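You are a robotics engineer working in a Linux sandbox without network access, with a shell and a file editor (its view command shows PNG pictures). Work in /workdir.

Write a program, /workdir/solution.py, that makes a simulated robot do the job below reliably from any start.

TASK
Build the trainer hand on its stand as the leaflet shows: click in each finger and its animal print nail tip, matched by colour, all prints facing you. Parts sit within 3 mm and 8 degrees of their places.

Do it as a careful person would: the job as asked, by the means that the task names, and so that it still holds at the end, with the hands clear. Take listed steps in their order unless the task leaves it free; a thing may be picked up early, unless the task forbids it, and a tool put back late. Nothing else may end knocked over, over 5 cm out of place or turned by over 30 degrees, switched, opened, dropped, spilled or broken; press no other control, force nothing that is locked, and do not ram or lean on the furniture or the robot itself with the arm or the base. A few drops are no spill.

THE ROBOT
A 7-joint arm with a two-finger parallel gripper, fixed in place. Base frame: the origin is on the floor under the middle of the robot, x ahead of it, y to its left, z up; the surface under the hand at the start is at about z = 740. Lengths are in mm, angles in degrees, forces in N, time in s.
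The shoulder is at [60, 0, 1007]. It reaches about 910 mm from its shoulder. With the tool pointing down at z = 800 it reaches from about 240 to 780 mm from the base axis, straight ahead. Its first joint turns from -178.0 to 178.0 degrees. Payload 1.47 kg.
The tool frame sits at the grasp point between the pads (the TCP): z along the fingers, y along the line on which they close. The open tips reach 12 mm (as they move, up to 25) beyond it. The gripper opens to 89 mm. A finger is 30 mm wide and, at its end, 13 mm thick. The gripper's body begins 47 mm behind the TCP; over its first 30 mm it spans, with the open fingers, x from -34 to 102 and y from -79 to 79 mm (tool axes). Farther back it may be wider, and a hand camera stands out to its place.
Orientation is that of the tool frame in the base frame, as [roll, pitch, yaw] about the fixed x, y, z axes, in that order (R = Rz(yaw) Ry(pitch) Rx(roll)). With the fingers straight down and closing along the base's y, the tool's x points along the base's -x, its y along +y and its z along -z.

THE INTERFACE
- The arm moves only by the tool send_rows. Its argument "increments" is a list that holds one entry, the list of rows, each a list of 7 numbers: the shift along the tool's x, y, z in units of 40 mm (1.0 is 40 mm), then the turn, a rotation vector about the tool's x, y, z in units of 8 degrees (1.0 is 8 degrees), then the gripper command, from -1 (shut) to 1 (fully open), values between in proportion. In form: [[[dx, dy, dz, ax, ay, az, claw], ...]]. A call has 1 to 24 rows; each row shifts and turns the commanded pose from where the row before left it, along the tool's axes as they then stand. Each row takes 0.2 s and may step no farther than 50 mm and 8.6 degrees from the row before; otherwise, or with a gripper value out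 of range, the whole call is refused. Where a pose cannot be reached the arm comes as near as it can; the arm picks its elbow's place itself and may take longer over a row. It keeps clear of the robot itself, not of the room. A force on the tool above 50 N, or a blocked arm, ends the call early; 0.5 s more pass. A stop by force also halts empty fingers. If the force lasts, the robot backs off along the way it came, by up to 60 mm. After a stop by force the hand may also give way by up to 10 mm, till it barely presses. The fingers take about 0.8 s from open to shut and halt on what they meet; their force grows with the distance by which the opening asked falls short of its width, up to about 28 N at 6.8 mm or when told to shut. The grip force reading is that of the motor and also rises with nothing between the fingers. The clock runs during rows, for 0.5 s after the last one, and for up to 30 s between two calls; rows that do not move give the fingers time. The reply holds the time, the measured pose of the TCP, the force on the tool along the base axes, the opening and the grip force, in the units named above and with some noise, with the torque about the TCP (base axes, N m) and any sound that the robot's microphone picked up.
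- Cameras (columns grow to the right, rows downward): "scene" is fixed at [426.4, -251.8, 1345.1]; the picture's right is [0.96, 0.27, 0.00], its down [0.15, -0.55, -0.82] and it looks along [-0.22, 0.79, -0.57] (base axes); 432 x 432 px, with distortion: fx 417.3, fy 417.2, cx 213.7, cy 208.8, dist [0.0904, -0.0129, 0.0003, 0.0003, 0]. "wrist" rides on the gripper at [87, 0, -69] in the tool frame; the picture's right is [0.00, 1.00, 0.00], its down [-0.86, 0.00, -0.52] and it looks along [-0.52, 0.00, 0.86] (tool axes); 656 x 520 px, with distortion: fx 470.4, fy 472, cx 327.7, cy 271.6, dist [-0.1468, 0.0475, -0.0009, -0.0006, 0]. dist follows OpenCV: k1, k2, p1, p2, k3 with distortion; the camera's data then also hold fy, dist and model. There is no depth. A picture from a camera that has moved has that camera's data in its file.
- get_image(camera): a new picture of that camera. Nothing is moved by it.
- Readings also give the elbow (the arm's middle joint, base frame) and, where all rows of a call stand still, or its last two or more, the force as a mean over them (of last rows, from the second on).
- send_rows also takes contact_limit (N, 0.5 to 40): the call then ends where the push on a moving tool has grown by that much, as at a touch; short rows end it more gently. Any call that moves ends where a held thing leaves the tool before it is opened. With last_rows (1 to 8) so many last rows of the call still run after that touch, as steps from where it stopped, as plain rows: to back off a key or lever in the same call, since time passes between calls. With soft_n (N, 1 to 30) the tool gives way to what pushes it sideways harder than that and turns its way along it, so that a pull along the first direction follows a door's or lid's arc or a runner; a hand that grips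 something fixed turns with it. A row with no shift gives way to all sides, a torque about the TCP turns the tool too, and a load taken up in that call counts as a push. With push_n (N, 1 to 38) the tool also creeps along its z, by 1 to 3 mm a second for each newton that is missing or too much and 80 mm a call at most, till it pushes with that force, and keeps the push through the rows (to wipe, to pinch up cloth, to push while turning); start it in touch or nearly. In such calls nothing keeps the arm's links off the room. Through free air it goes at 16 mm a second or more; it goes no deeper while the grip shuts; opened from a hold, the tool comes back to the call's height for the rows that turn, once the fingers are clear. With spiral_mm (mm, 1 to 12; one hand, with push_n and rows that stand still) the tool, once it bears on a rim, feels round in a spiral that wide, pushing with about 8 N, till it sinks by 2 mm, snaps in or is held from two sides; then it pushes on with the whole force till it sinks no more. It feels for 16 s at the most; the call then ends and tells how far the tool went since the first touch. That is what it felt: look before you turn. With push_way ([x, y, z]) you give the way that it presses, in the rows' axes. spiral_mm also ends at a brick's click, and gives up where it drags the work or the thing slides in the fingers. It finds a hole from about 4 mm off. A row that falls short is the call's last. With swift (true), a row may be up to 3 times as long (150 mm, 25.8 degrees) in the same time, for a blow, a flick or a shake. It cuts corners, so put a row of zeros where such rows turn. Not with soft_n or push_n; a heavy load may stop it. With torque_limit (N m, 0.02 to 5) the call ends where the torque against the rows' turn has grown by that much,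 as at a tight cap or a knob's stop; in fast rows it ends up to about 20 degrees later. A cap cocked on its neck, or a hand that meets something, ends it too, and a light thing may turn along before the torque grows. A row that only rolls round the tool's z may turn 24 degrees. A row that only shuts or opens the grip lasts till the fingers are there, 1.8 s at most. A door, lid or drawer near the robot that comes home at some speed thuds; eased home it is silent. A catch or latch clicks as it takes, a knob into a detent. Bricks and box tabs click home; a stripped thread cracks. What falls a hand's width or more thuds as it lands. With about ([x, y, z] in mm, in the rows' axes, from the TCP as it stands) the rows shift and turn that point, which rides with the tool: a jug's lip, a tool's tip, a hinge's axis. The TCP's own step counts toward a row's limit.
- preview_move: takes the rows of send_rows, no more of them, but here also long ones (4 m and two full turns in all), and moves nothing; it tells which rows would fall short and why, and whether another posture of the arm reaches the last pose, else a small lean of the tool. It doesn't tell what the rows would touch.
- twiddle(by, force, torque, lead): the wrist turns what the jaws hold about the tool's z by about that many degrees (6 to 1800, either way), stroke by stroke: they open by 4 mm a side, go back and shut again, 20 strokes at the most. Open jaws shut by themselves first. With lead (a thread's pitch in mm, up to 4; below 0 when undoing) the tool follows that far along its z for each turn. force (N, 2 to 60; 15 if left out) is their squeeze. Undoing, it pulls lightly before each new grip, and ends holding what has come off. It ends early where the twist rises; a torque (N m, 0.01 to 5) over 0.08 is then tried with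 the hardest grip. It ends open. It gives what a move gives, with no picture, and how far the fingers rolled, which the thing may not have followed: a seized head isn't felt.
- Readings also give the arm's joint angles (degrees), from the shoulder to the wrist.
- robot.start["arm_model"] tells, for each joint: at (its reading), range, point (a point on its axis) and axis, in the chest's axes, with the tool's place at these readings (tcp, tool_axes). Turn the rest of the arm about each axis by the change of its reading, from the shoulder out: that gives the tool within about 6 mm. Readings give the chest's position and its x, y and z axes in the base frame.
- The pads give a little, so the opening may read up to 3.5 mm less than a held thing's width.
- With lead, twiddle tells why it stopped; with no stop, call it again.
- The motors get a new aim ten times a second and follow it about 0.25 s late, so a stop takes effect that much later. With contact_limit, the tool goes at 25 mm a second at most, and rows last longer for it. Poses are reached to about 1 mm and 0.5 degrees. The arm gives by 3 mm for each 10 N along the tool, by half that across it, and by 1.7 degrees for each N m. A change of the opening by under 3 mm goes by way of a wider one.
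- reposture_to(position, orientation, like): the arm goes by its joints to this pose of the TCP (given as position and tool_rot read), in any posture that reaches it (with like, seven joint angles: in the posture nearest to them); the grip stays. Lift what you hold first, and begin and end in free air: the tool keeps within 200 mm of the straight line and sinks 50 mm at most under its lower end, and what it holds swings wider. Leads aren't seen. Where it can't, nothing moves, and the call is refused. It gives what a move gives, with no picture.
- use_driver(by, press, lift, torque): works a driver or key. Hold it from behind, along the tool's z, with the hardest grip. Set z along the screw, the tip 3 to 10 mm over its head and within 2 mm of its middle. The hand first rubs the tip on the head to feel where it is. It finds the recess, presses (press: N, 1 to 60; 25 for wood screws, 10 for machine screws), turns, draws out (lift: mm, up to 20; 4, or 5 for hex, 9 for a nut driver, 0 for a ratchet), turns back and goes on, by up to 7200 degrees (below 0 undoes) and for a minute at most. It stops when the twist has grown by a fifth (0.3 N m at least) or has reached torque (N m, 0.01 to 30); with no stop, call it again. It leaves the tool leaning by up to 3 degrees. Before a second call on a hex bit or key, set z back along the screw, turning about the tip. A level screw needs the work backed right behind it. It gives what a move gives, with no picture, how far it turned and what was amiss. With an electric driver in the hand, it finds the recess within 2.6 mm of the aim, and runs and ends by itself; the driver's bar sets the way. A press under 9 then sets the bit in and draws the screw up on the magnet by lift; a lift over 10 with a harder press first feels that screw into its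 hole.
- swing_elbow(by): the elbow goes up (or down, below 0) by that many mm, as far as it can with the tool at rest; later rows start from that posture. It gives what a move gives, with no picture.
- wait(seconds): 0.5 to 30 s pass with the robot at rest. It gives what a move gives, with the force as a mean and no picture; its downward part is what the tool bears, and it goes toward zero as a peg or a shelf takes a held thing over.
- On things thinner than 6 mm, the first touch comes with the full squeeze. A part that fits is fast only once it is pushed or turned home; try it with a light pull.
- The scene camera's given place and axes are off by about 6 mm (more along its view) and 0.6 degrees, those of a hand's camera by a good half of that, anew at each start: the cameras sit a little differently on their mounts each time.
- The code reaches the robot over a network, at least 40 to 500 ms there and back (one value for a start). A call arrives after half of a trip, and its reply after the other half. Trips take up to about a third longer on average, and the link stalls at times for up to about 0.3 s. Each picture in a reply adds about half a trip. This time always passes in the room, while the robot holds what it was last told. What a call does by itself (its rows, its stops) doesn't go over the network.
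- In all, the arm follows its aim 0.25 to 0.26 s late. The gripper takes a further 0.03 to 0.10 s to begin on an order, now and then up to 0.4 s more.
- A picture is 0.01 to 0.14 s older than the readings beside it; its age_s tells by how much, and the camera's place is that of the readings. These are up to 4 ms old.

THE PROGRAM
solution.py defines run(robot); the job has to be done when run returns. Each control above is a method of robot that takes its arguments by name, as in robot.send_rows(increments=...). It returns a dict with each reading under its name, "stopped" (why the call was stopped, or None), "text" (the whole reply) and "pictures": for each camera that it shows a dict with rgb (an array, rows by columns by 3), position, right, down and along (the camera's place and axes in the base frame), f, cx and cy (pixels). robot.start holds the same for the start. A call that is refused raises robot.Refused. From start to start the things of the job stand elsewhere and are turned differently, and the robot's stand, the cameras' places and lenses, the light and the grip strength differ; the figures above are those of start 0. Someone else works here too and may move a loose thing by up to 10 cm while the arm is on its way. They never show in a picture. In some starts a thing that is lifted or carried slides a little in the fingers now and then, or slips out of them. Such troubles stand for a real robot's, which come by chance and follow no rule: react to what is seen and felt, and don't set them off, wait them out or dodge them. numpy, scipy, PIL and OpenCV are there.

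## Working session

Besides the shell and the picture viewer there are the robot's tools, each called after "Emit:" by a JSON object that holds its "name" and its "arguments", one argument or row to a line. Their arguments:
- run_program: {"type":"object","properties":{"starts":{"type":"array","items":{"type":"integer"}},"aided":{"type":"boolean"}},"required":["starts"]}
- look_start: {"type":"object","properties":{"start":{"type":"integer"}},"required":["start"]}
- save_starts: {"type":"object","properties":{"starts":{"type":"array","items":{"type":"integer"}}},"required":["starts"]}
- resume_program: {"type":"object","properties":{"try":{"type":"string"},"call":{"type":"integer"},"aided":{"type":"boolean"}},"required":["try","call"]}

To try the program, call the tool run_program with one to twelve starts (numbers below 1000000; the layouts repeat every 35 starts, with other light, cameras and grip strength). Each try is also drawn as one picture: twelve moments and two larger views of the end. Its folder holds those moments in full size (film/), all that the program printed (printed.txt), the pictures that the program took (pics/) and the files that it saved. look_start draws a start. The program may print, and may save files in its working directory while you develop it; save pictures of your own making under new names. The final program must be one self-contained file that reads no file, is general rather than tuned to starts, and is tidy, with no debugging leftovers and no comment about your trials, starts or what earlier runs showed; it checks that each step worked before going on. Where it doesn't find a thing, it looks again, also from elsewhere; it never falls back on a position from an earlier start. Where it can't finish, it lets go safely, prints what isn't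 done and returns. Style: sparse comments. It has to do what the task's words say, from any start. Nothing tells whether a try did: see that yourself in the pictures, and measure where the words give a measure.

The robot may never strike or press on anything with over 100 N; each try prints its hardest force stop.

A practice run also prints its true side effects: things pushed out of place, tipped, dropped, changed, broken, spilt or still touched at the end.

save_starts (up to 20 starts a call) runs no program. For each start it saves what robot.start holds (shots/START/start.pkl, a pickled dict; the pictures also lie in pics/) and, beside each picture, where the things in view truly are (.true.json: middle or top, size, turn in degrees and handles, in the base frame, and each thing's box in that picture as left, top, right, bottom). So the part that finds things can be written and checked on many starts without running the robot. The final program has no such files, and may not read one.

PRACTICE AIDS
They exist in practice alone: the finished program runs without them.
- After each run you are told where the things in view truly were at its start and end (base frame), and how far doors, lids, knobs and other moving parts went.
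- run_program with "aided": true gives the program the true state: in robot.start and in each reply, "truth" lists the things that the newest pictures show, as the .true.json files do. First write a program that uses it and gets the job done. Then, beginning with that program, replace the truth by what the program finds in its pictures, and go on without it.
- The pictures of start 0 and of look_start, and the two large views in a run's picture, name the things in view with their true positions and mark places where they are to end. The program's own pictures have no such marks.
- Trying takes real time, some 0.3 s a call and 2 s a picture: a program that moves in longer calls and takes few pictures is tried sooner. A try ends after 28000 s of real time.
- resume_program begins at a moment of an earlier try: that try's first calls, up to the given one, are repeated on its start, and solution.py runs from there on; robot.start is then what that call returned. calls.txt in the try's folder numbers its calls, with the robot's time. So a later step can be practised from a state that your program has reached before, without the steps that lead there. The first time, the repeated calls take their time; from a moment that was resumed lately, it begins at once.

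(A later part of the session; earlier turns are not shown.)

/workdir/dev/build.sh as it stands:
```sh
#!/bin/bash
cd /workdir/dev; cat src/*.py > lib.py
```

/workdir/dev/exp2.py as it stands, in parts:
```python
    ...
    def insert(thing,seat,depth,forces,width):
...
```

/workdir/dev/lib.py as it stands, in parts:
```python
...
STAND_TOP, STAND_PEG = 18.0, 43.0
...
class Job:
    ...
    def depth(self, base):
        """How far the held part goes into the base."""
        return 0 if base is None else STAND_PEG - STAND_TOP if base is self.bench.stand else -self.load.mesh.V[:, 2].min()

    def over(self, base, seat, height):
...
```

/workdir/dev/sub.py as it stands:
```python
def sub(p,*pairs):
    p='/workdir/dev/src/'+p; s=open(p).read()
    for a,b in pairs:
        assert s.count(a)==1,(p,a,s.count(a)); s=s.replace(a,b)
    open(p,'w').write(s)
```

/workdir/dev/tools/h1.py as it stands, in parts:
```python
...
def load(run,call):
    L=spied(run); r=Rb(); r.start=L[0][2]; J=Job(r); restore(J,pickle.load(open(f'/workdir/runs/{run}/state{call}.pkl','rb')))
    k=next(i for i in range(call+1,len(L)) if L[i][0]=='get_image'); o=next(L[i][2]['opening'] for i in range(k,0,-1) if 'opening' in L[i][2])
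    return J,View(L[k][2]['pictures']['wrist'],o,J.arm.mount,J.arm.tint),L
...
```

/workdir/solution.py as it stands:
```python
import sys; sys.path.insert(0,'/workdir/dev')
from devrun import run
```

```bash
cd /workdir/dev; /tmp/py - <<'E'
import sys; sys.path.insert(0,'/workdir/dev')
from sub import sub
sub('g_job.py',('''        return 0 if base is None else STAND_PEG - STAND_TOP if base is self.bench.stand else -self.load.mesh.V[:, 2].min()
''','''        if base is self.bench.stand:
            return STAND_PEG - STAND_TOP
        return -self.load.mesh.V[:, 2].min() if base else 0
'''))
E
./build.sh; cp lib.py /workdir/solution.py; cp -r src /tmp/src_032; /tmp/py -c "import sys; sys.path.insert(0,'/workdir'); import solution; print('ok')"
```

```text
ok
```

Emit:
{"name": "run_program", "arguments": {
  "starts": [168,169,170,171,172,173,174,175,176,177,178,179]
}}

```text
start 168: the program ran to its end; ended at 1129 s after 575 calls; force stops 0; side effects: none; picture: runs/032_start168/film.png
truly, at the start (base frame, mm): hand stand middle [277.0, 459.0, 761.0], turned 149.0 degrees; trainer palm middle [173.0, 601.0, 802.0], turned -77.0 degrees; trainer thumb middle [473.0, 508.0, 750.0], turned 23.0 degrees; leopard nail tip middle [538.0, 293.0, 771.0], turned -7.0 degrees; trainer index finger middle [455.0, 549.0, 749.0], turned -80.0 degrees; zebra nail tip middle [434.0, 305.0, 771.0], turned -7.0 degrees; trainer middle finger middle [328.0, 574.0, 789.0], turned -45.0 degrees; tiger nail tip middle [573.0, 289.0, 771.0], turned -7.0 degrees; trainer ring finger middle [422.0, 480.0, 786.0], turned -45.0 degrees; snake nail tip middle [504.0, 297.0, 771.0], turned -7.0 degrees; trainer little finger middle [397.0, 605.0,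 749.0], turned 138.0 degrees; cheetah nail tip middle [469.0, 301.0, 771.0], turned -7.0 degrees; finger holder middle [359.0, 543.0, 750.0], turned -45.0 degrees
truly, at the end (base frame, mm): hand stand middle [277.0, 459.0, 761.0], turned 147.0 degrees; trainer palm middle [265.0, 466.0, 820.0], turned -32.0 degrees; trainer thumb middle [221.0, 493.0, 861.0], turned -32.0 degrees; leopard nail tip middle [214.0, 492.0, 886.0], turned -29.0 degrees; trainer index finger middle [247.0, 477.0, 905.0], turned -31.0 degrees; zebra nail tip middle [242.0, 475.0, 937.0], turned -32.0 degrees; trainer middle finger middle [267.0, 464.0, 912.0], turned -32.0 degrees; tiger nail tip middle [264.0, 461.0, 948.0], turned -31.0 degrees; trainer ring finger middle [287.0, 452.0, 906.0], turned -31.0 degrees; snake nail tip middle [285.0, 448.0, 939.0], turned -35.0 degrees; trainer little finger middle [308.0, 439.0, 895.0], turned -32.0 degrees; cheetah nail tip middle [309.0, 433.0, 920.0], turned -34.0 degrees; finger holder middle [359.0, 543.0, 750.0], turned -45.0 degrees; tip holder middle [501.0, 293.0, 750.0], turned -5.0 degrees
Setback: the cheetah nail tip slipped out
Setback: the cheetah nail tip slipped out
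Setback: the jaws found no hold on the zebra nail tip
Setback: a closer look does not show the zebra nail tip
The hand is built.

start 169: the program ran to its end; ended at 1137 s after 570 calls; force stops 0; side effects: none; picture: runs/032_start169/film.png
truly, at the start (base frame, mm): hand stand middle [332.0, 462.0, 761.0], turned -49.0 degrees; trainer thumb middle [392.0, 337.0, 749.0], turned -124.0 degrees; leopard nail tip middle [553.0, 302.0, 771.0], turned -32.0 degrees; trainer index finger middle [436.0, 519.0, 750.0], turned -92.0 degrees; zebra nail tip middle [464.0, 358.0, 771.0], turned -32.0 degrees; trainer middle finger middle [399.0, 645.0, 789.0], turned -45.0 degrees; tiger nail tip middle [583.0, 283.0, 771.0], turned -32.0 degrees; trainer ring finger middle [493.0, 551.0, 786.0], turned -45.0 degrees; snake nail tip middle [523.0, 320.0, 771.0], turned -32.0 degrees; trainer little finger middle [433.0, 696.0, 749.0], turned -12.0 degrees; cheetah nail tip middle [494.0, 339.0, 771.0], turned -32.0 degrees; tip holder middle [524.0, 321.0, 750.0], turned -32.0 degrees; purple stacking jar middle [720.0, 168.0, 756.0], turned 135.0 degrees; finger holder middle [430.0, 614.0, 750.0], turned -45.0 degrees; tower lid middle [783.0, 246.0, 747.0], turned 135.0 degrees
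truly, at the end (base frame, mm): hand stand middle [332.0, 462.0, 761.0], turned -49.0 degrees; trainer palm middle [323.0, 473.0, 820.0], turned -51.0 degrees; trainer thumb middle [290.0, 513.0, 861.0], turned -51.0 degrees; leopard nail tip middle [283.0, 514.0, 886.0], turned -48.0 degrees; trainer index finger middle [310.0, 489.0, 905.0], turned -51.0 degrees; zebra nail tip middle [305.0, 488.0, 937.0], turned -49.0 degrees; trainer middle finger middle [325.0, 471.0, 912.0], turned -50.0 degrees; tiger nail tip middle [322.0, 468.0, 948.0], turned -50.0 degrees; trainer ring finger middle [340.0, 453.0, 906.0], turned -50.0 degrees; snake nail tip middle [337.0, 449.0, 939.0], turned -51.0 degrees; trainer little finger middle [356.0, 433.0, 895.0], turned -51.0 degrees; cheetah nail tip middle [354.0, 427.0, 920.0], turned -54.0 degrees; finger holder middle [428.0, 610.0, 750.0], turned -53.0 degrees; tip holder middle [522.0, 318.0, 750.0], turned -32.0 degrees
Setback: the middle finger did not go in
The hand is built.

start 170: the program ran to its end; ended at 625 s after 357 calls; force stops 0; side effects: none; picture: runs/032_start170/film.png
truly, at the start (base frame, mm): hand stand middle [147.0, 392.0, 761.0], turned -55.0 degrees; trainer palm middle [150.0, 723.0, 802.0], turned -74.0 degrees; trainer thumb middle [122.0, 541.0, 749.0], turned 111.0 degrees; leopard nail tip middle [349.0, 240.0, 771.0], turned -49.0 degrees; trainer index finger middle [286.0, 445.0, 750.0], turned -8.0 degrees; zebra nail tip middle [280.0, 320.0, 771.0], turned -49.0 degrees; trainer middle finger middle [302.0, 621.0, 789.0], turned -61.0 degrees; tiger nail tip middle [372.0, 214.0, 771.0], turned -49.0 degrees; trainer ring finger middle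 [367.0, 505.0, 786.0], turned -61.0 degrees; snake nail tip middle [326.0, 267.0, 771.0], turned -49.0 degrees; trainer little finger middle [227.0, 525.0, 749.0], turned -13.0 degrees; cheetah nail tip middle [303.0, 294.0, 771.0], turned -49.0 degrees; tip holder middle [326.0, 267.0, 750.0], turned -49.0 degrees; finger holder middle [324.0, 583.0, 750.0], turned -61.0 degrees
truly, at the end (base frame, mm): hand stand middle [148.0, 394.0, 761.0], turned -36.0 degrees; trainer palm middle [136.0, 401.0, 820.0], turned -35.0 degrees; trainer thumb middle [93.0, 431.0, 861.0], turned -33.0 degrees; leopard nail tip middle [86.0, 429.0, 886.0], turned -27.0 degrees; trainer index finger middle [119.0, 413.0, 905.0], turned -34.0 degrees; zebra nail tip middle [114.0, 411.0, 937.0], turned -34.0 degrees; trainer middle finger middle [138.0, 400.0, 912.0], turned -34.0 degrees; tiger nail tip middle [136.0, 396.0, 948.0], turned -32.0 degrees; trainer ring finger middle [157.0, 387.0, 906.0], turned -34.0 degrees; snake nail tip middle [155.0, 382.0, 939.0], turned -34.0 degrees; trainer little finger middle [178.0, 372.0, 895.0], turned -35.0 degrees; cheetah nail tip middle [178.0, 367.0, 920.0], turned -36.0 degrees; tip holder middle [324.0, 266.0, 750.0], turned -49.0 degrees
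The hand is built.

start 171: the program ran to its end; ended at 704 s after 378 calls; force stops 0; side effects: none; picture: runs/032_start171/film.png
truly, at the start (base frame, mm): hand stand middle [120.0, 399.0, 761.0], turned -176.0 degrees; trainer palm middle [149.0, 600.0, 802.0], turned 58.0 degrees; trainer thumb middle [210.0, 495.0, 750.0], turned 52.0 degrees; leopard nail tip middle [295.0, 193.0, 771.0], turned -48.0 degrees; trainer index finger middle [391.0, 551.0, 750.0], turned -122.0 degrees; zebra nail tip middle [224.0, 271.0, 771.0], turned -48.0 degrees; trainer middle finger middle [312.0, 584.0, 789.0], turned -54.0 degrees; tiger nail tip middle [319.0, 167.0, 771.0], turned -48.0 degrees; trainer ring finger middle [390.0, 477.0, 786.0], turned -54.0 degrees; snake nail tip middle [271.0, 219.0, 771.0], turned -48.0 degrees; trainer little finger middle [292.0, 390.0, 749.0], turned 39.0 degrees; cheetah nail tip middle [248.0, 245.0, 771.0], turned -48.0 degrees; finger holder middle [338.0, 548.0, 750.0], turned -54.0 degrees; tip holder middle [272.0, 219.0, 750.0], turned -48.0 degrees
truly, at the end (base frame, mm): hand stand middle [119.0, 399.0, 761.0], turned 152.0 degrees; trainer palm middle [107.0, 406.0, 820.0], turned -31.0 degrees; trainer thumb middle [63.0, 432.0, 861.0], turned -30.0 degrees; leopard nail tip middle [56.0, 430.0, 886.0], turned -30.0 degrees; trainer index finger middle [89.0, 417.0, 905.0], turned -30.0 degrees; zebra nail tip middle [85.0, 414.0, 937.0], turned -29.0 degrees; trainer middle finger middle [110.0, 405.0, 912.0], turned -29.0 degrees; tiger nail tip middle [107.0, 401.0, 948.0], turned -29.0 degrees; trainer ring finger middle [129.0, 393.0, 906.0], turned -30.0 degrees;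 snake nail tip middle [129.0, 388.0, 939.0], turned -28.0 degrees; trainer little finger middle [151.0, 380.0, 895.0], turned -31.0 degrees; cheetah nail tip middle [152.0, 374.0, 920.0], turned -32.0 degrees; tip holder middle [270.0, 218.0, 750.0], turned -47.0 degrees
Setback: the cheetah nail tip slipped out
The hand is built.

start 172: the program ran to its end; ended at 1123 s after 625 calls; force stops 0; side effects: none; picture: runs/032_start172/film.png
truly, at the start (base frame, mm): hand stand middle [352.0, 423.0, 761.0], turned -90.0 degrees; trainer palm middle [210.0, 550.0, 802.0], turned -119.0 degrees; trainer thumb middle [579.0, 433.0, 749.0], turned 159.0 degrees; leopard nail tip middle [538.0, 205.0, 771.0], turned -48.0 degrees; trainer index finger middle [499.0, 680.0, 750.0], turned 133.0 degrees; zebra nail tip middle [468.0, 284.0, 771.0], turned -48.0 degrees; trainer middle finger middle [434.0, 610.0, 789.0], turned -45.0 degrees; tiger nail tip middle [561.0, 179.0, 771.0], turned -48.0 degrees; trainer ring finger middle [528.0, 516.0, 786.0], turned -45.0 degrees; snake nail tip middle [514.0, 231.0, 771.0], turned -48.0 degrees; trainer little finger middle [444.0, 508.0, 748.0], turned 33.0 degrees; cheetah nail tip middle [491.0, 258.0, 771.0], turned -48.0 degrees; tip holder middle [515.0, 232.0, 750.0], turned -48.0 degrees; finger holder middle [465.0, 578.0, 750.0], turned -45.0 degrees
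truly, at the end (base frame, mm): hand stand middle [352.0, 423.0, 761.0], turned -45.0 degrees; trainer palm middle [342.0, 433.0, 820.0], turned -44.0 degrees; trainer thumb middle [305.0, 468.0, 861.0], turned -44.0 degrees; leopard nail tip middle [297.0, 468.0, 886.0], turned -42.0 degrees; trainer index finger middle [327.0, 447.0, 905.0], turned -42.0 degrees; zebra nail tip middle [321.0, 445.0, 937.0], turned -42.0 degrees; trainer middle finger middle [344.0, 430.0, 912.0], turned -43.0 degrees; tiger nail tip middle [341.0, 427.0, 949.0], turned -44.0 degrees; trainer ring finger middle [361.0, 415.0, 906.0], turned -44.0 degrees; snake nail tip middle [358.0, 411.0, 939.0], turned -45.0 degrees; trainer little finger middle [379.0, 397.0, 895.0], turned -44.0 degrees; cheetah nail tip middle [379.0, 391.0, 920.0], turned -46.0 degrees; tip holder middle [511.0, 230.0, 750.0], turned -48.0 degrees; finger holder middle [466.0, 578.0, 750.0], turned -45.0 degrees
Setback: the thumb can't be set down as it sits in the jaws
Setback: the thumb can't be set down as it sits in the jaws
Setback: the cheetah nail tip slipped out
Setback: the cheetah nail tip slipped out
The hand is built.

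start 173: the program ran to its end; ended at 950 s after 499 calls; force stops 0; side effects: none; picture: runs/032_start173/film.png
truly, at the start (base frame, mm): hand stand middle [159.0, 426.0, 761.0], turned -164.0 degrees; trainer palm middle [383.0, 612.0, 802.0], turned -60.0 degrees; trainer thumb middle [117.0, 572.0, 750.0], turned 31.0 degrees; leopard nail tip middle [402.0, 250.0, 771.0], turned -39.0 degrees; trainer index finger middle [329.0, 414.0, 750.0], turned 46.0 degrees; zebra nail tip middle [320.0, 317.0, 771.0], turned -39.0 degrees; trainer middle finger middle [201.0, 611.0, 789.0], turned -46.0 degrees; tiger nail tip middle [429.0, 227.0, 771.0], turned -39.0 degrees; trainer ring finger middle [293.0, 516.0, 786.0], turned -46.0 degrees; snake nail tip middle [375.0, 272.0, 771.0], turned -39.0 degrees; trainer little finger middle [364.0, 477.0, 749.0], turned 20.0 degrees; cheetah nail tip middle [347.0, 294.0, 771.0], turned -39.0 degrees; finger holder middle [232.0, 579.0, 750.0], turned -46.0 degrees
truly, at the end (base frame, mm): hand stand middle [159.0, 426.0, 761.0], turned 151.0 degrees; trainer palm middle [146.0, 432.0, 820.0], turned -27.0 degrees; trainer thumb middle [100.0, 456.0, 861.0], turned -26.0 degrees; leopard nail tip middle [93.0, 454.0, 886.0], turned -23.0 degrees; trainer index finger middle [128.0, 442.0, 905.0], turned -27.0 degrees; zebra nail tip middle [123.0, 439.0, 937.0], turned -27.0 degrees; trainer middle finger middle [149.0, 431.0, 912.0], turned -27.0 degrees; tiger nail tip middle [146.0, 427.0, 948.0], turned -26.0 degrees; trainer ring finger middle [170.0, 421.0, 906.0], turned -27.0 degrees; snake nail tip middle [168.0, 416.0, 939.0], turned -28.0 degrees; trainer little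 finger middle [192.0, 409.0, 895.0], turned -26.0 degrees; cheetah nail tip middle [193.0, 404.0, 920.0], turned -26.0 degrees; finger holder middle [232.0, 578.0, 750.0], turned -46.0 degrees; tip holder middle [372.0, 270.0, 750.0], turned -39.0 degrees
Setback: the cheetah nail tip slipped out
The hand is built.

start 174: the program ran to its end; ended at 742 s after 418 calls; force stops 0; side effects: none; picture: runs/032_start174/film.png
truly, at the start (base frame, mm): hand stand middle [322.0, 418.0, 761.0], turned -40.0 degrees; trainer palm middle [149.0, 481.0, 802.0], turned -43.0 degrees; trainer thumb middle [389.0, 690.0, 750.0], turned -55.0 degrees; leopard nail tip middle [565.0, 312.0, 771.0], turned -26.0 degrees; trainer index finger middle [524.0, 624.0, 750.0], turned 47.0 degrees; zebra nail tip middle [470.0, 358.0, 771.0], turned -26.0 degrees; trainer middle finger middle [345.0, 607.0, 789.0], turned -43.0 degrees; tiger nail tip middle [596.0, 296.0, 771.0], turned -26.0 degrees; trainer ring finger middle [443.0, 517.0, 786.0], turned -43.0 degrees; snake nail tip middle [533.0, 327.0, 771.0], turned -26.0 degrees; trainer little finger middle [380.0, 574.0, 778.0], turned -43.0 degrees; cheetah nail tip middle [501.0, 342.0, 771.0], turned -26.0 degrees
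truly, at the end (base frame, mm): hand stand middle [322.0, 417.0, 761.0], turned -40.0 degrees; trainer palm middle [311.0, 427.0, 820.0], turned -41.0 degrees; trainer thumb middle [272.0, 461.0, 861.0], turned -40.0 degrees; leopard nail tip middle [265.0, 460.0, 886.0], turned -37.0 degrees; trainer index finger middle [295.0, 440.0, 905.0], turned -40.0 degrees; zebra nail tip middle [290.0, 439.0, 937.0], turned -40.0 degrees; trainer middle finger middle [313.0, 425.0, 912.0], turned -41.0 degrees; tiger nail tip middle [310.0, 421.0, 948.0], turned -40.0 degrees; trainer ring finger middle [330.0, 410.0, 906.0], turned -40.0 degrees; snake nail tip middle [328.0, 406.0, 939.0], turned -42.0 degrees; trainer little finger middle [349.0, 393.0, 895.0], turned -41.0 degrees; cheetah nail tip middle [349.0, 387.0, 920.0], turned -40.0 degrees; finger holder middle [377.0, 577.0, 750.0], turned -43.0 degrees; tip holder middle [530.0, 325.0, 750.0], turned -25.0 degrees
Setback: the index finger slipped out
Setback: the index finger can't be set down as it sits in the jaws
The hand is built.

start 175: the program ran to its end; ended at 786 s after 393 calls; force stops 0; side effects: none; picture: runs/032_start175/film.png
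truly, at the start (base frame, mm): hand stand middle [167.0, 460.0, 761.0], turned 116.0 degrees; trainer palm middle [74.0, 641.0, 802.0], turned 92.0 degrees; trainer thumb middle [270.0, 367.0, 750.0], turned 159.0 degrees; leopard nail tip middle [373.0, 235.0, 771.0], turned -69.0 degrees; trainer index finger middle [423.0, 571.0, 750.0], turned -68.0 degrees; zebra nail tip middle [334.0, 333.0, 771.0], turned -69.0 degrees; trainer middle finger middle [257.0, 645.0, 789.0], turned -45.0 degrees; tiger nail tip middle [385.0, 202.0, 771.0], turned -69.0 degrees; trainer ring finger middle [351.0, 551.0, 786.0], turned -45.0 degrees; snake nail tip middle [360.0, 268.0, 771.0], turned -69.0 degrees; trainer little finger middle [242.0, 559.0, 749.0], turned -121.0 degrees; cheetah nail tip middle [347.0, 300.0, 771.0], turned -69.0 degrees; tip holder middle [360.0, 268.0, 750.0], turned -69.0 degrees; finger holder middle [289.0, 614.0, 750.0], turned -45.0 degrees; purple stacking jar middle [578.0, 168.0, 756.0], turned 135.0 degrees; tower lid middle [642.0, 246.0, 747.0], turned 135.0 degrees
truly, at the end (base frame, mm): hand stand middle [167.0, 458.0, 761.0], turned 146.0 degrees; trainer palm middle [155.0, 467.0, 820.0], turned -37.0 degrees; trainer thumb middle [114.0, 497.0, 861.0], turned -36.0 degrees; leopard nail tip middle [107.0, 496.0, 886.0], turned -33.0 degrees; trainer index finger middle [139.0, 479.0, 905.0], turned -35.0 degrees; zebra nail tip middle [135.0, 476.0, 937.0], turned -35.0 degrees; trainer middle finger middle [158.0, 465.0, 912.0], turned -35.0 degrees; tiger nail tip middle [155.0, 461.0, 949.0], turned -35.0 degrees; trainer ring finger middle [176.0, 451.0, 906.0], turned -37.0 degrees; snake nail tip middle [174.0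, 447.0, 939.0], turned -38.0 degrees; trainer little finger middle [196.0, 436.0, 895.0], turned -37.0 degrees; cheetah nail tip middle [196.0, 430.0, 920.0], turned -38.0 degrees; tip holder middle [359.0, 266.0, 750.0], turned -69.0 degrees; finger holder middle [288.0, 614.0, 750.0], turned -45.0 degrees
The hand is built.

start 176: the program ran to its end; ended at 780 s after 410 calls; force stops 0; side effects: none; picture: runs/032_start176/film.png
truly, at the start (base frame, mm): hand stand middle [246.0, 430.0, 761.0], turned -45.0 degrees; trainer palm middle [105.0, 552.0, 802.0], turned -65.0 degrees; trainer thumb middle [138.0, 389.0, 750.0], turned 142.0 degrees; leopard nail tip middle [425.0, 227.0, 771.0], turned -85.0 degrees; trainer index finger middle [337.0, 477.0, 750.0], turned -53.0 degrees; zebra nail tip middle [416.0, 332.0, 771.0], turned -85.0 degrees; trainer middle finger middle [299.0, 643.0, 789.0], turned -45.0 degrees; tiger nail tip middle [428.0, 192.0, 771.0], turned -85.0 degrees; trainer ring finger middle [393.0, 549.0, 786.0], turned -45.0 degrees; snake nail tip middle [422.0, 262.0, 771.0], turned -85.0 degrees; trainer little finger middle [294.0, 509.0, 749.0], turned 48.0 degrees; cheetah nail tip middle [419.0, 297.0, 771.0], turned -85.0 degrees; tip holder middle [422.0, 262.0, 750.0], turned -85.0 degrees; purple stacking jar middle [614.0, 133.0, 756.0], turned 135.0 degrees; tower lid middle [677.0, 211.0, 747.0], turned 135.0 degrees
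truly, at the end (base frame, mm): hand stand middle [246.0, 430.0, 761.0], turned -45.0 degrees; trainer palm middle [235.0, 440.0, 820.0], turned -43.0 degrees; trainer thumb middle [198.0, 475.0, 861.0], turned -42.0 degrees; leopard nail tip middle [190.0, 475.0, 886.0], turned -38.0 degrees; trainer index finger middle [220.0, 454.0, 905.0], turned -42.0 degrees; zebra nail tip middle [215.0, 452.0, 937.0], turned -41.0 degrees; trainer middle finger middle [237.0, 438.0, 912.0], turned -43.0 degrees; tiger nail tip middle [233.0, 435.0, 948.0], turned -42.0 degrees; trainer ring finger middle [254.0, 422.0, 906.0], turned -43.0 degrees; snake nail tip middle [252.0, 417.0, 939.0], turned -43.0 degrees; trainer little finger middle [272.0, 404.0, 895.0], turned -44.0 degrees; cheetah nail tip middle [272.0, 399.0, 920.0], turned -45.0 degrees; tip holder middle [421.0, 262.0, 750.0], turned -86.0 degrees; finger holder middle [330.0, 612.0, 750.0], turned -45.0 degrees
The hand is built.

start 177: the program ran to its end; ended at 2410 s after 1053 calls; force stops 0; side effects: none; picture: runs/032_start177/film.png
truly, at the start (base frame, mm): hand stand middle [279.0, 500.0, 761.0], turned -132.0 degrees; trainer palm middle [221.0, 689.0, 802.0], turned -83.0 degrees; trainer thumb middle [511.0, 513.0, 750.0], turned -124.0 degrees; leopard nail tip middle [483.0, 338.0, 771.0], turned -46.0 degrees; trainer index finger middle [352.0, 593.0, 750.0], turned -39.0 degrees; zebra nail tip middle [409.0, 414.0, 771.0], turned -46.0 degrees; trainer middle finger middle [363.0, 680.0, 789.0], turned -45.0 degrees; tiger nail tip middle [507.0, 312.0, 771.0], turned -46.0 degrees; trainer ring finger middle [457.0, 586.0, 786.0], turned -45.0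 degrees; snake nail tip middle [458.0, 363.0, 771.0], turned -46.0 degrees; trainer little finger middle [480.0, 695.0, 749.0], turned 122.0 degrees; cheetah nail tip middle [434.0, 389.0, 771.0], turned -46.0 degrees
truly, at the end (base frame, mm): hand stand middle [279.0, 500.0, 761.0], turned -132.0 degrees; trainer palm middle [189.0, 478.0, 763.0], turned -9.0 degrees; trainer thumb middle [330.0, 716.0, 778.0], turned -47.0 degrees; leopard nail tip middle [483.0, 338.0, 771.0], turned -46.0 degrees; trainer index finger middle [397.0, 649.0, 785.0], turned 138.0 degrees; zebra nail tip middle [409.0, 414.0, 771.0], turned -46.0 degrees; trainer middle finger middle [364.0, 682.0, 789.0], turned -45.0 degrees; tiger nail tip middle [507.0, 312.0, 771.0], turned -46.0 degrees; trainer ring finger middle [457.0, 587.0, 786.0], turned -45.0 degrees; snake nail tip middle [458.0, 363.0, 771.0], turned -46.0 degrees; trainer little finger middle [480.0, 695.0, 749.0], turned 122.0 degrees; cheetah nail tip middle [434.0, 389.0, 771.0], turned -46.0 degrees
loser look does not show the thumb
Setback: a closer look does not show the thumb
Setback: a closer look does not show the thumb
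Setback: a closer look does not show the thumb
Setback: a closer look does not show the thumb
Setback: a closer look does not show the thumb
Setback: a closer look does not show the thumb
Setback: the jaws missed the palm
Setback: the jaws missed the palm
Setback: the jaws missed the palm
Setback: the palm is not where it was
Setback: the palm slipped out
Setback: the stand is not where it was
Setback: the palm was put down where the arm was
Setback: the table could not be looked over
Setback: the table could not be looked over
Setback: the table could not be looked over
Setback: the table could not be looked over
Setback: the table could not be looked over
Setback: the table could not be looked over
Setback: the table could not be looked over
Setback: the table could not be looked over
Setback: the table could not be looked over
Setback: the table could not be looked over
Setback: the table could not be looked over
Setback: the table could not be looked over
Setback: the table could not be looked over
Setback: the table could not be looked over
Setback: the table could not be looked over
Setback: the table could not be looked over
Setback: the table could not be looked over
Setback: the table could not be looked over
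Setback: the table could not be looked over
Setback: the table could not be looked over
Setback: the table could not be looked over
Setback: the table could not be looked over
Setback: the table could not be looked over
Setback: the table could not be looked over
Setback: the table could not be looked over
Setback: the table could not be looked over
Setback: the table could not be looked over
Setback: the table could not be looked over
Setback: the table could not be looked over
Setback: the table could not be looked over
Setback: the table could not be looked over
Setback: the table could not be looked over
Setback: the table could not be looked over
Setback: the table could not be looked over
Setback: the table could not be looked over
Setback: the table could not be looked over
Setback: the table could not be looked over
Setback: the table could not be looked over
Setback: the table could not be looked over
Setback: the table could not be looked over
Not fitted: palm, thumb, index finger, little finger, ring finger, middle finger, leopard nail tip, cheetah nail tip, zebra nail tip, snake nail tip, tiger nail tip

start 178: the program ran to its end; ended at 822 s after 384 calls; force stops 0; side effects: none; picture: runs/032_start178/film.png
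truly, at the start (base frame, mm): hand stand middle [332.0, 391.0, 761.0], turned -121.0 degrees; trainer palm middle [232.0, 564.0, 802.0], turned -54.0 degrees; trainer thumb middle [563.0, 357.0, 750.0], turned 66.0 degrees; leopard nail tip middle [467.0, 161.0, 771.0], turned -34.0 degrees; trainer index finger middle [533.0, 493.0, 750.0], turned -45.0 degrees; zebra nail tip middle [380.0, 220.0, 771.0], turned -34.0 degrees; trainer middle finger middle [363.0, 539.0, 789.0], turned -45.0 degrees; tiger nail tip middle [497.0, 141.0, 771.0], turned -34.0 degrees; trainer ring finger middle [457.0, 445.0, 786.0], turned -45.0 degrees; snake nail tip middle [438.0, 181.0, 771.0], turned -34.0 degrees; trainer little finger middle [452.0, 577.0, 749.0], turned -86.0 degrees; cheetah nail tip middle [409.0, 201.0, 771.0], turned -34.0 degrees; tip holder middle [439.0, 181.0, 750.0], turned -34.0 degrees; purple stacking jar middle [684.0, 62.0, 756.0], turned 135.0 degrees; tower lid middle [748.0, 140.0, 747.0], turned 135.0 degrees
truly, at the end (base frame, mm): hand stand middle [335.0, 391.0, 761.0], turned -46.0 degrees; trainer palm middle [325.0, 402.0, 820.0], turned -46.0 degrees; trainer thumb middle [289.0, 438.0, 861.0], turned -46.0 degrees; leopard nail tip middle [282.0, 439.0, 886.0], turned -42.0 degrees; trainer index finger middle [310.0, 416.0, 905.0], turned -46.0 degrees; zebra nail tip middle [305.0, 415.0, 937.0], turned -45.0 degrees; trainer middle finger middle [327.0, 399.0, 912.0], turned -45.0 degrees; tiger nail tip middle [323.0, 397.0, 948.0], turned -46.0 degrees; trainer ring finger middle [343.0, 383.0, 906.0], turned -46.0 degrees; snake nail tip middle [340.0, 379.0, 939.0], turned -48.0 degrees; trainer little finger middle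 [361.0, 365.0, 895.0], turned -46.0 degrees; cheetah nail tip middle [360.0, 359.0, 921.0], turned -48.0 degrees; finger holder middle [394.0, 508.0, 750.0], turned -45.0 degrees; tip holder middle [438.0, 181.0, 750.0], turned -34.0 degrees
The hand is built.

start 179: the program ran to its end; ended at 1228 s after 551 calls; force stops 0; side effects: none; picture: runs/032_start179/film.png
truly, at the start (base frame, mm): hand stand middle [267.0, 500.0, 761.0], turned 68.0 degrees; trainer palm middle [154.0, 615.0, 802.0], turned 8.0 degrees; trainer thumb middle [306.0, 768.0, 750.0], turned 44.0 degrees; leopard nail tip middle [476.0, 331.0, 771.0], turned -56.0 degrees; trainer index finger middle [447.0, 622.0, 750.0], turned -152.0 degrees; zebra nail tip middle [417.0, 419.0, 771.0], turned -56.0 degrees; trainer middle finger middle [277.0, 677.0, 789.0], turned -42.0 degrees; tiger nail tip middle [496.0, 302.0, 771.0], turned -56.0 degrees; trainer ring finger middle [376.0, 587.0, 786.0], turned -42.0 degrees; snake nail tip middle [456.0, 361.0, 771.0], turned -56.0 degrees; trainer little finger middle [343.0, 703.0, 748.0], turned 7.0 degrees; cheetah nail tip middle [437.0, 390.0, 771.0], turned -56.0 degrees; tip holder middle [457.0, 361.0, 750.0], turned -56.0 degrees
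truly, at the end (base frame, mm): hand stand middle [266.0, 501.0, 761.0], turned 141.0 degrees; trainer palm middle [253.0, 510.0, 820.0], turned -37.0 degrees; trainer thumb middle [305.0, 776.0, 752.0], turned 5.0 degrees; leopard nail tip middle [473.0, 329.0, 771.0], turned -55.0 degrees; trainer index finger middle [237.0, 522.0, 905.0], turned -37.0 degrees; zebra nail tip middle [231.0, 520.0, 937.0], turned -37.0 degrees; trainer middle finger middle [256.0, 508.0, 912.0], turned -37.0 degrees; tiger nail tip middle [253.0, 504.0, 948.0], turned -36.0 degrees; trainer ring finger middle [274.0, 494.0, 906.0], turned -37.0 degrees; snake nail tip middle [272.0, 490.0, 939.0], turned -36.0 degrees; trainer little finger middle [294.0, 479.0, 895.0], turned -37.0 degrees; cheetah nail tip middle [294.0, 473.0, 920.0], turned -39.0 degrees; finger holder middle [310.0, 647.0, 750.0], turned -42.0 degrees; tip holder middle [453.0, 358.0, 750.0], turned -55.0 degrees
Setback: a closer look shows no way to grip the thumb
Setback: the tiger nail tip slipped out
Not fitted: thumb, leopard nail tip
```

```bash
cd /workdir; ls; ls dev dev/src; wc -l dev/src/*.py solution.py; ls -d */ | head -50
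```

```text
dev
pics
runs
shots
solution.py
start0
dev:
__pycache__
arm.py
base.py
body.pkl
build.sh
cal.pkl
collect.py
devrun.py
exp1.py
exp10.py
exp11.py
exp2.py
exp3.py
exp4.py
exp5.py
exp6.py
exp7.py
exp8.py
exp9.py
fing.pkl
fit_fingers.py
fit_nail.py
fit_palm.py
harness.py
joint.py
labels.pkl
layouts.py
lib.py
mont.py
shape.py
simplan.py
src
stress.txt
sub.py
tools
vis.py

dev/src:
a_geometry.py
b_models.py
c_vision.py
d_arm.py
e_bench.py
f_plan.py
g_job.py
    89 dev/src/a_geometry.py
   250 dev/src/b_models.py
   284 dev/src/c_vision.py
   291 dev/src/d_arm.py
   290 dev/src/e_bench.py
   295 dev/src/f_plan.py
   640 dev/src/g_job.py
  2139 solution.py
  4278 total
dev/
pics/
runs/
shots/
start0/
```

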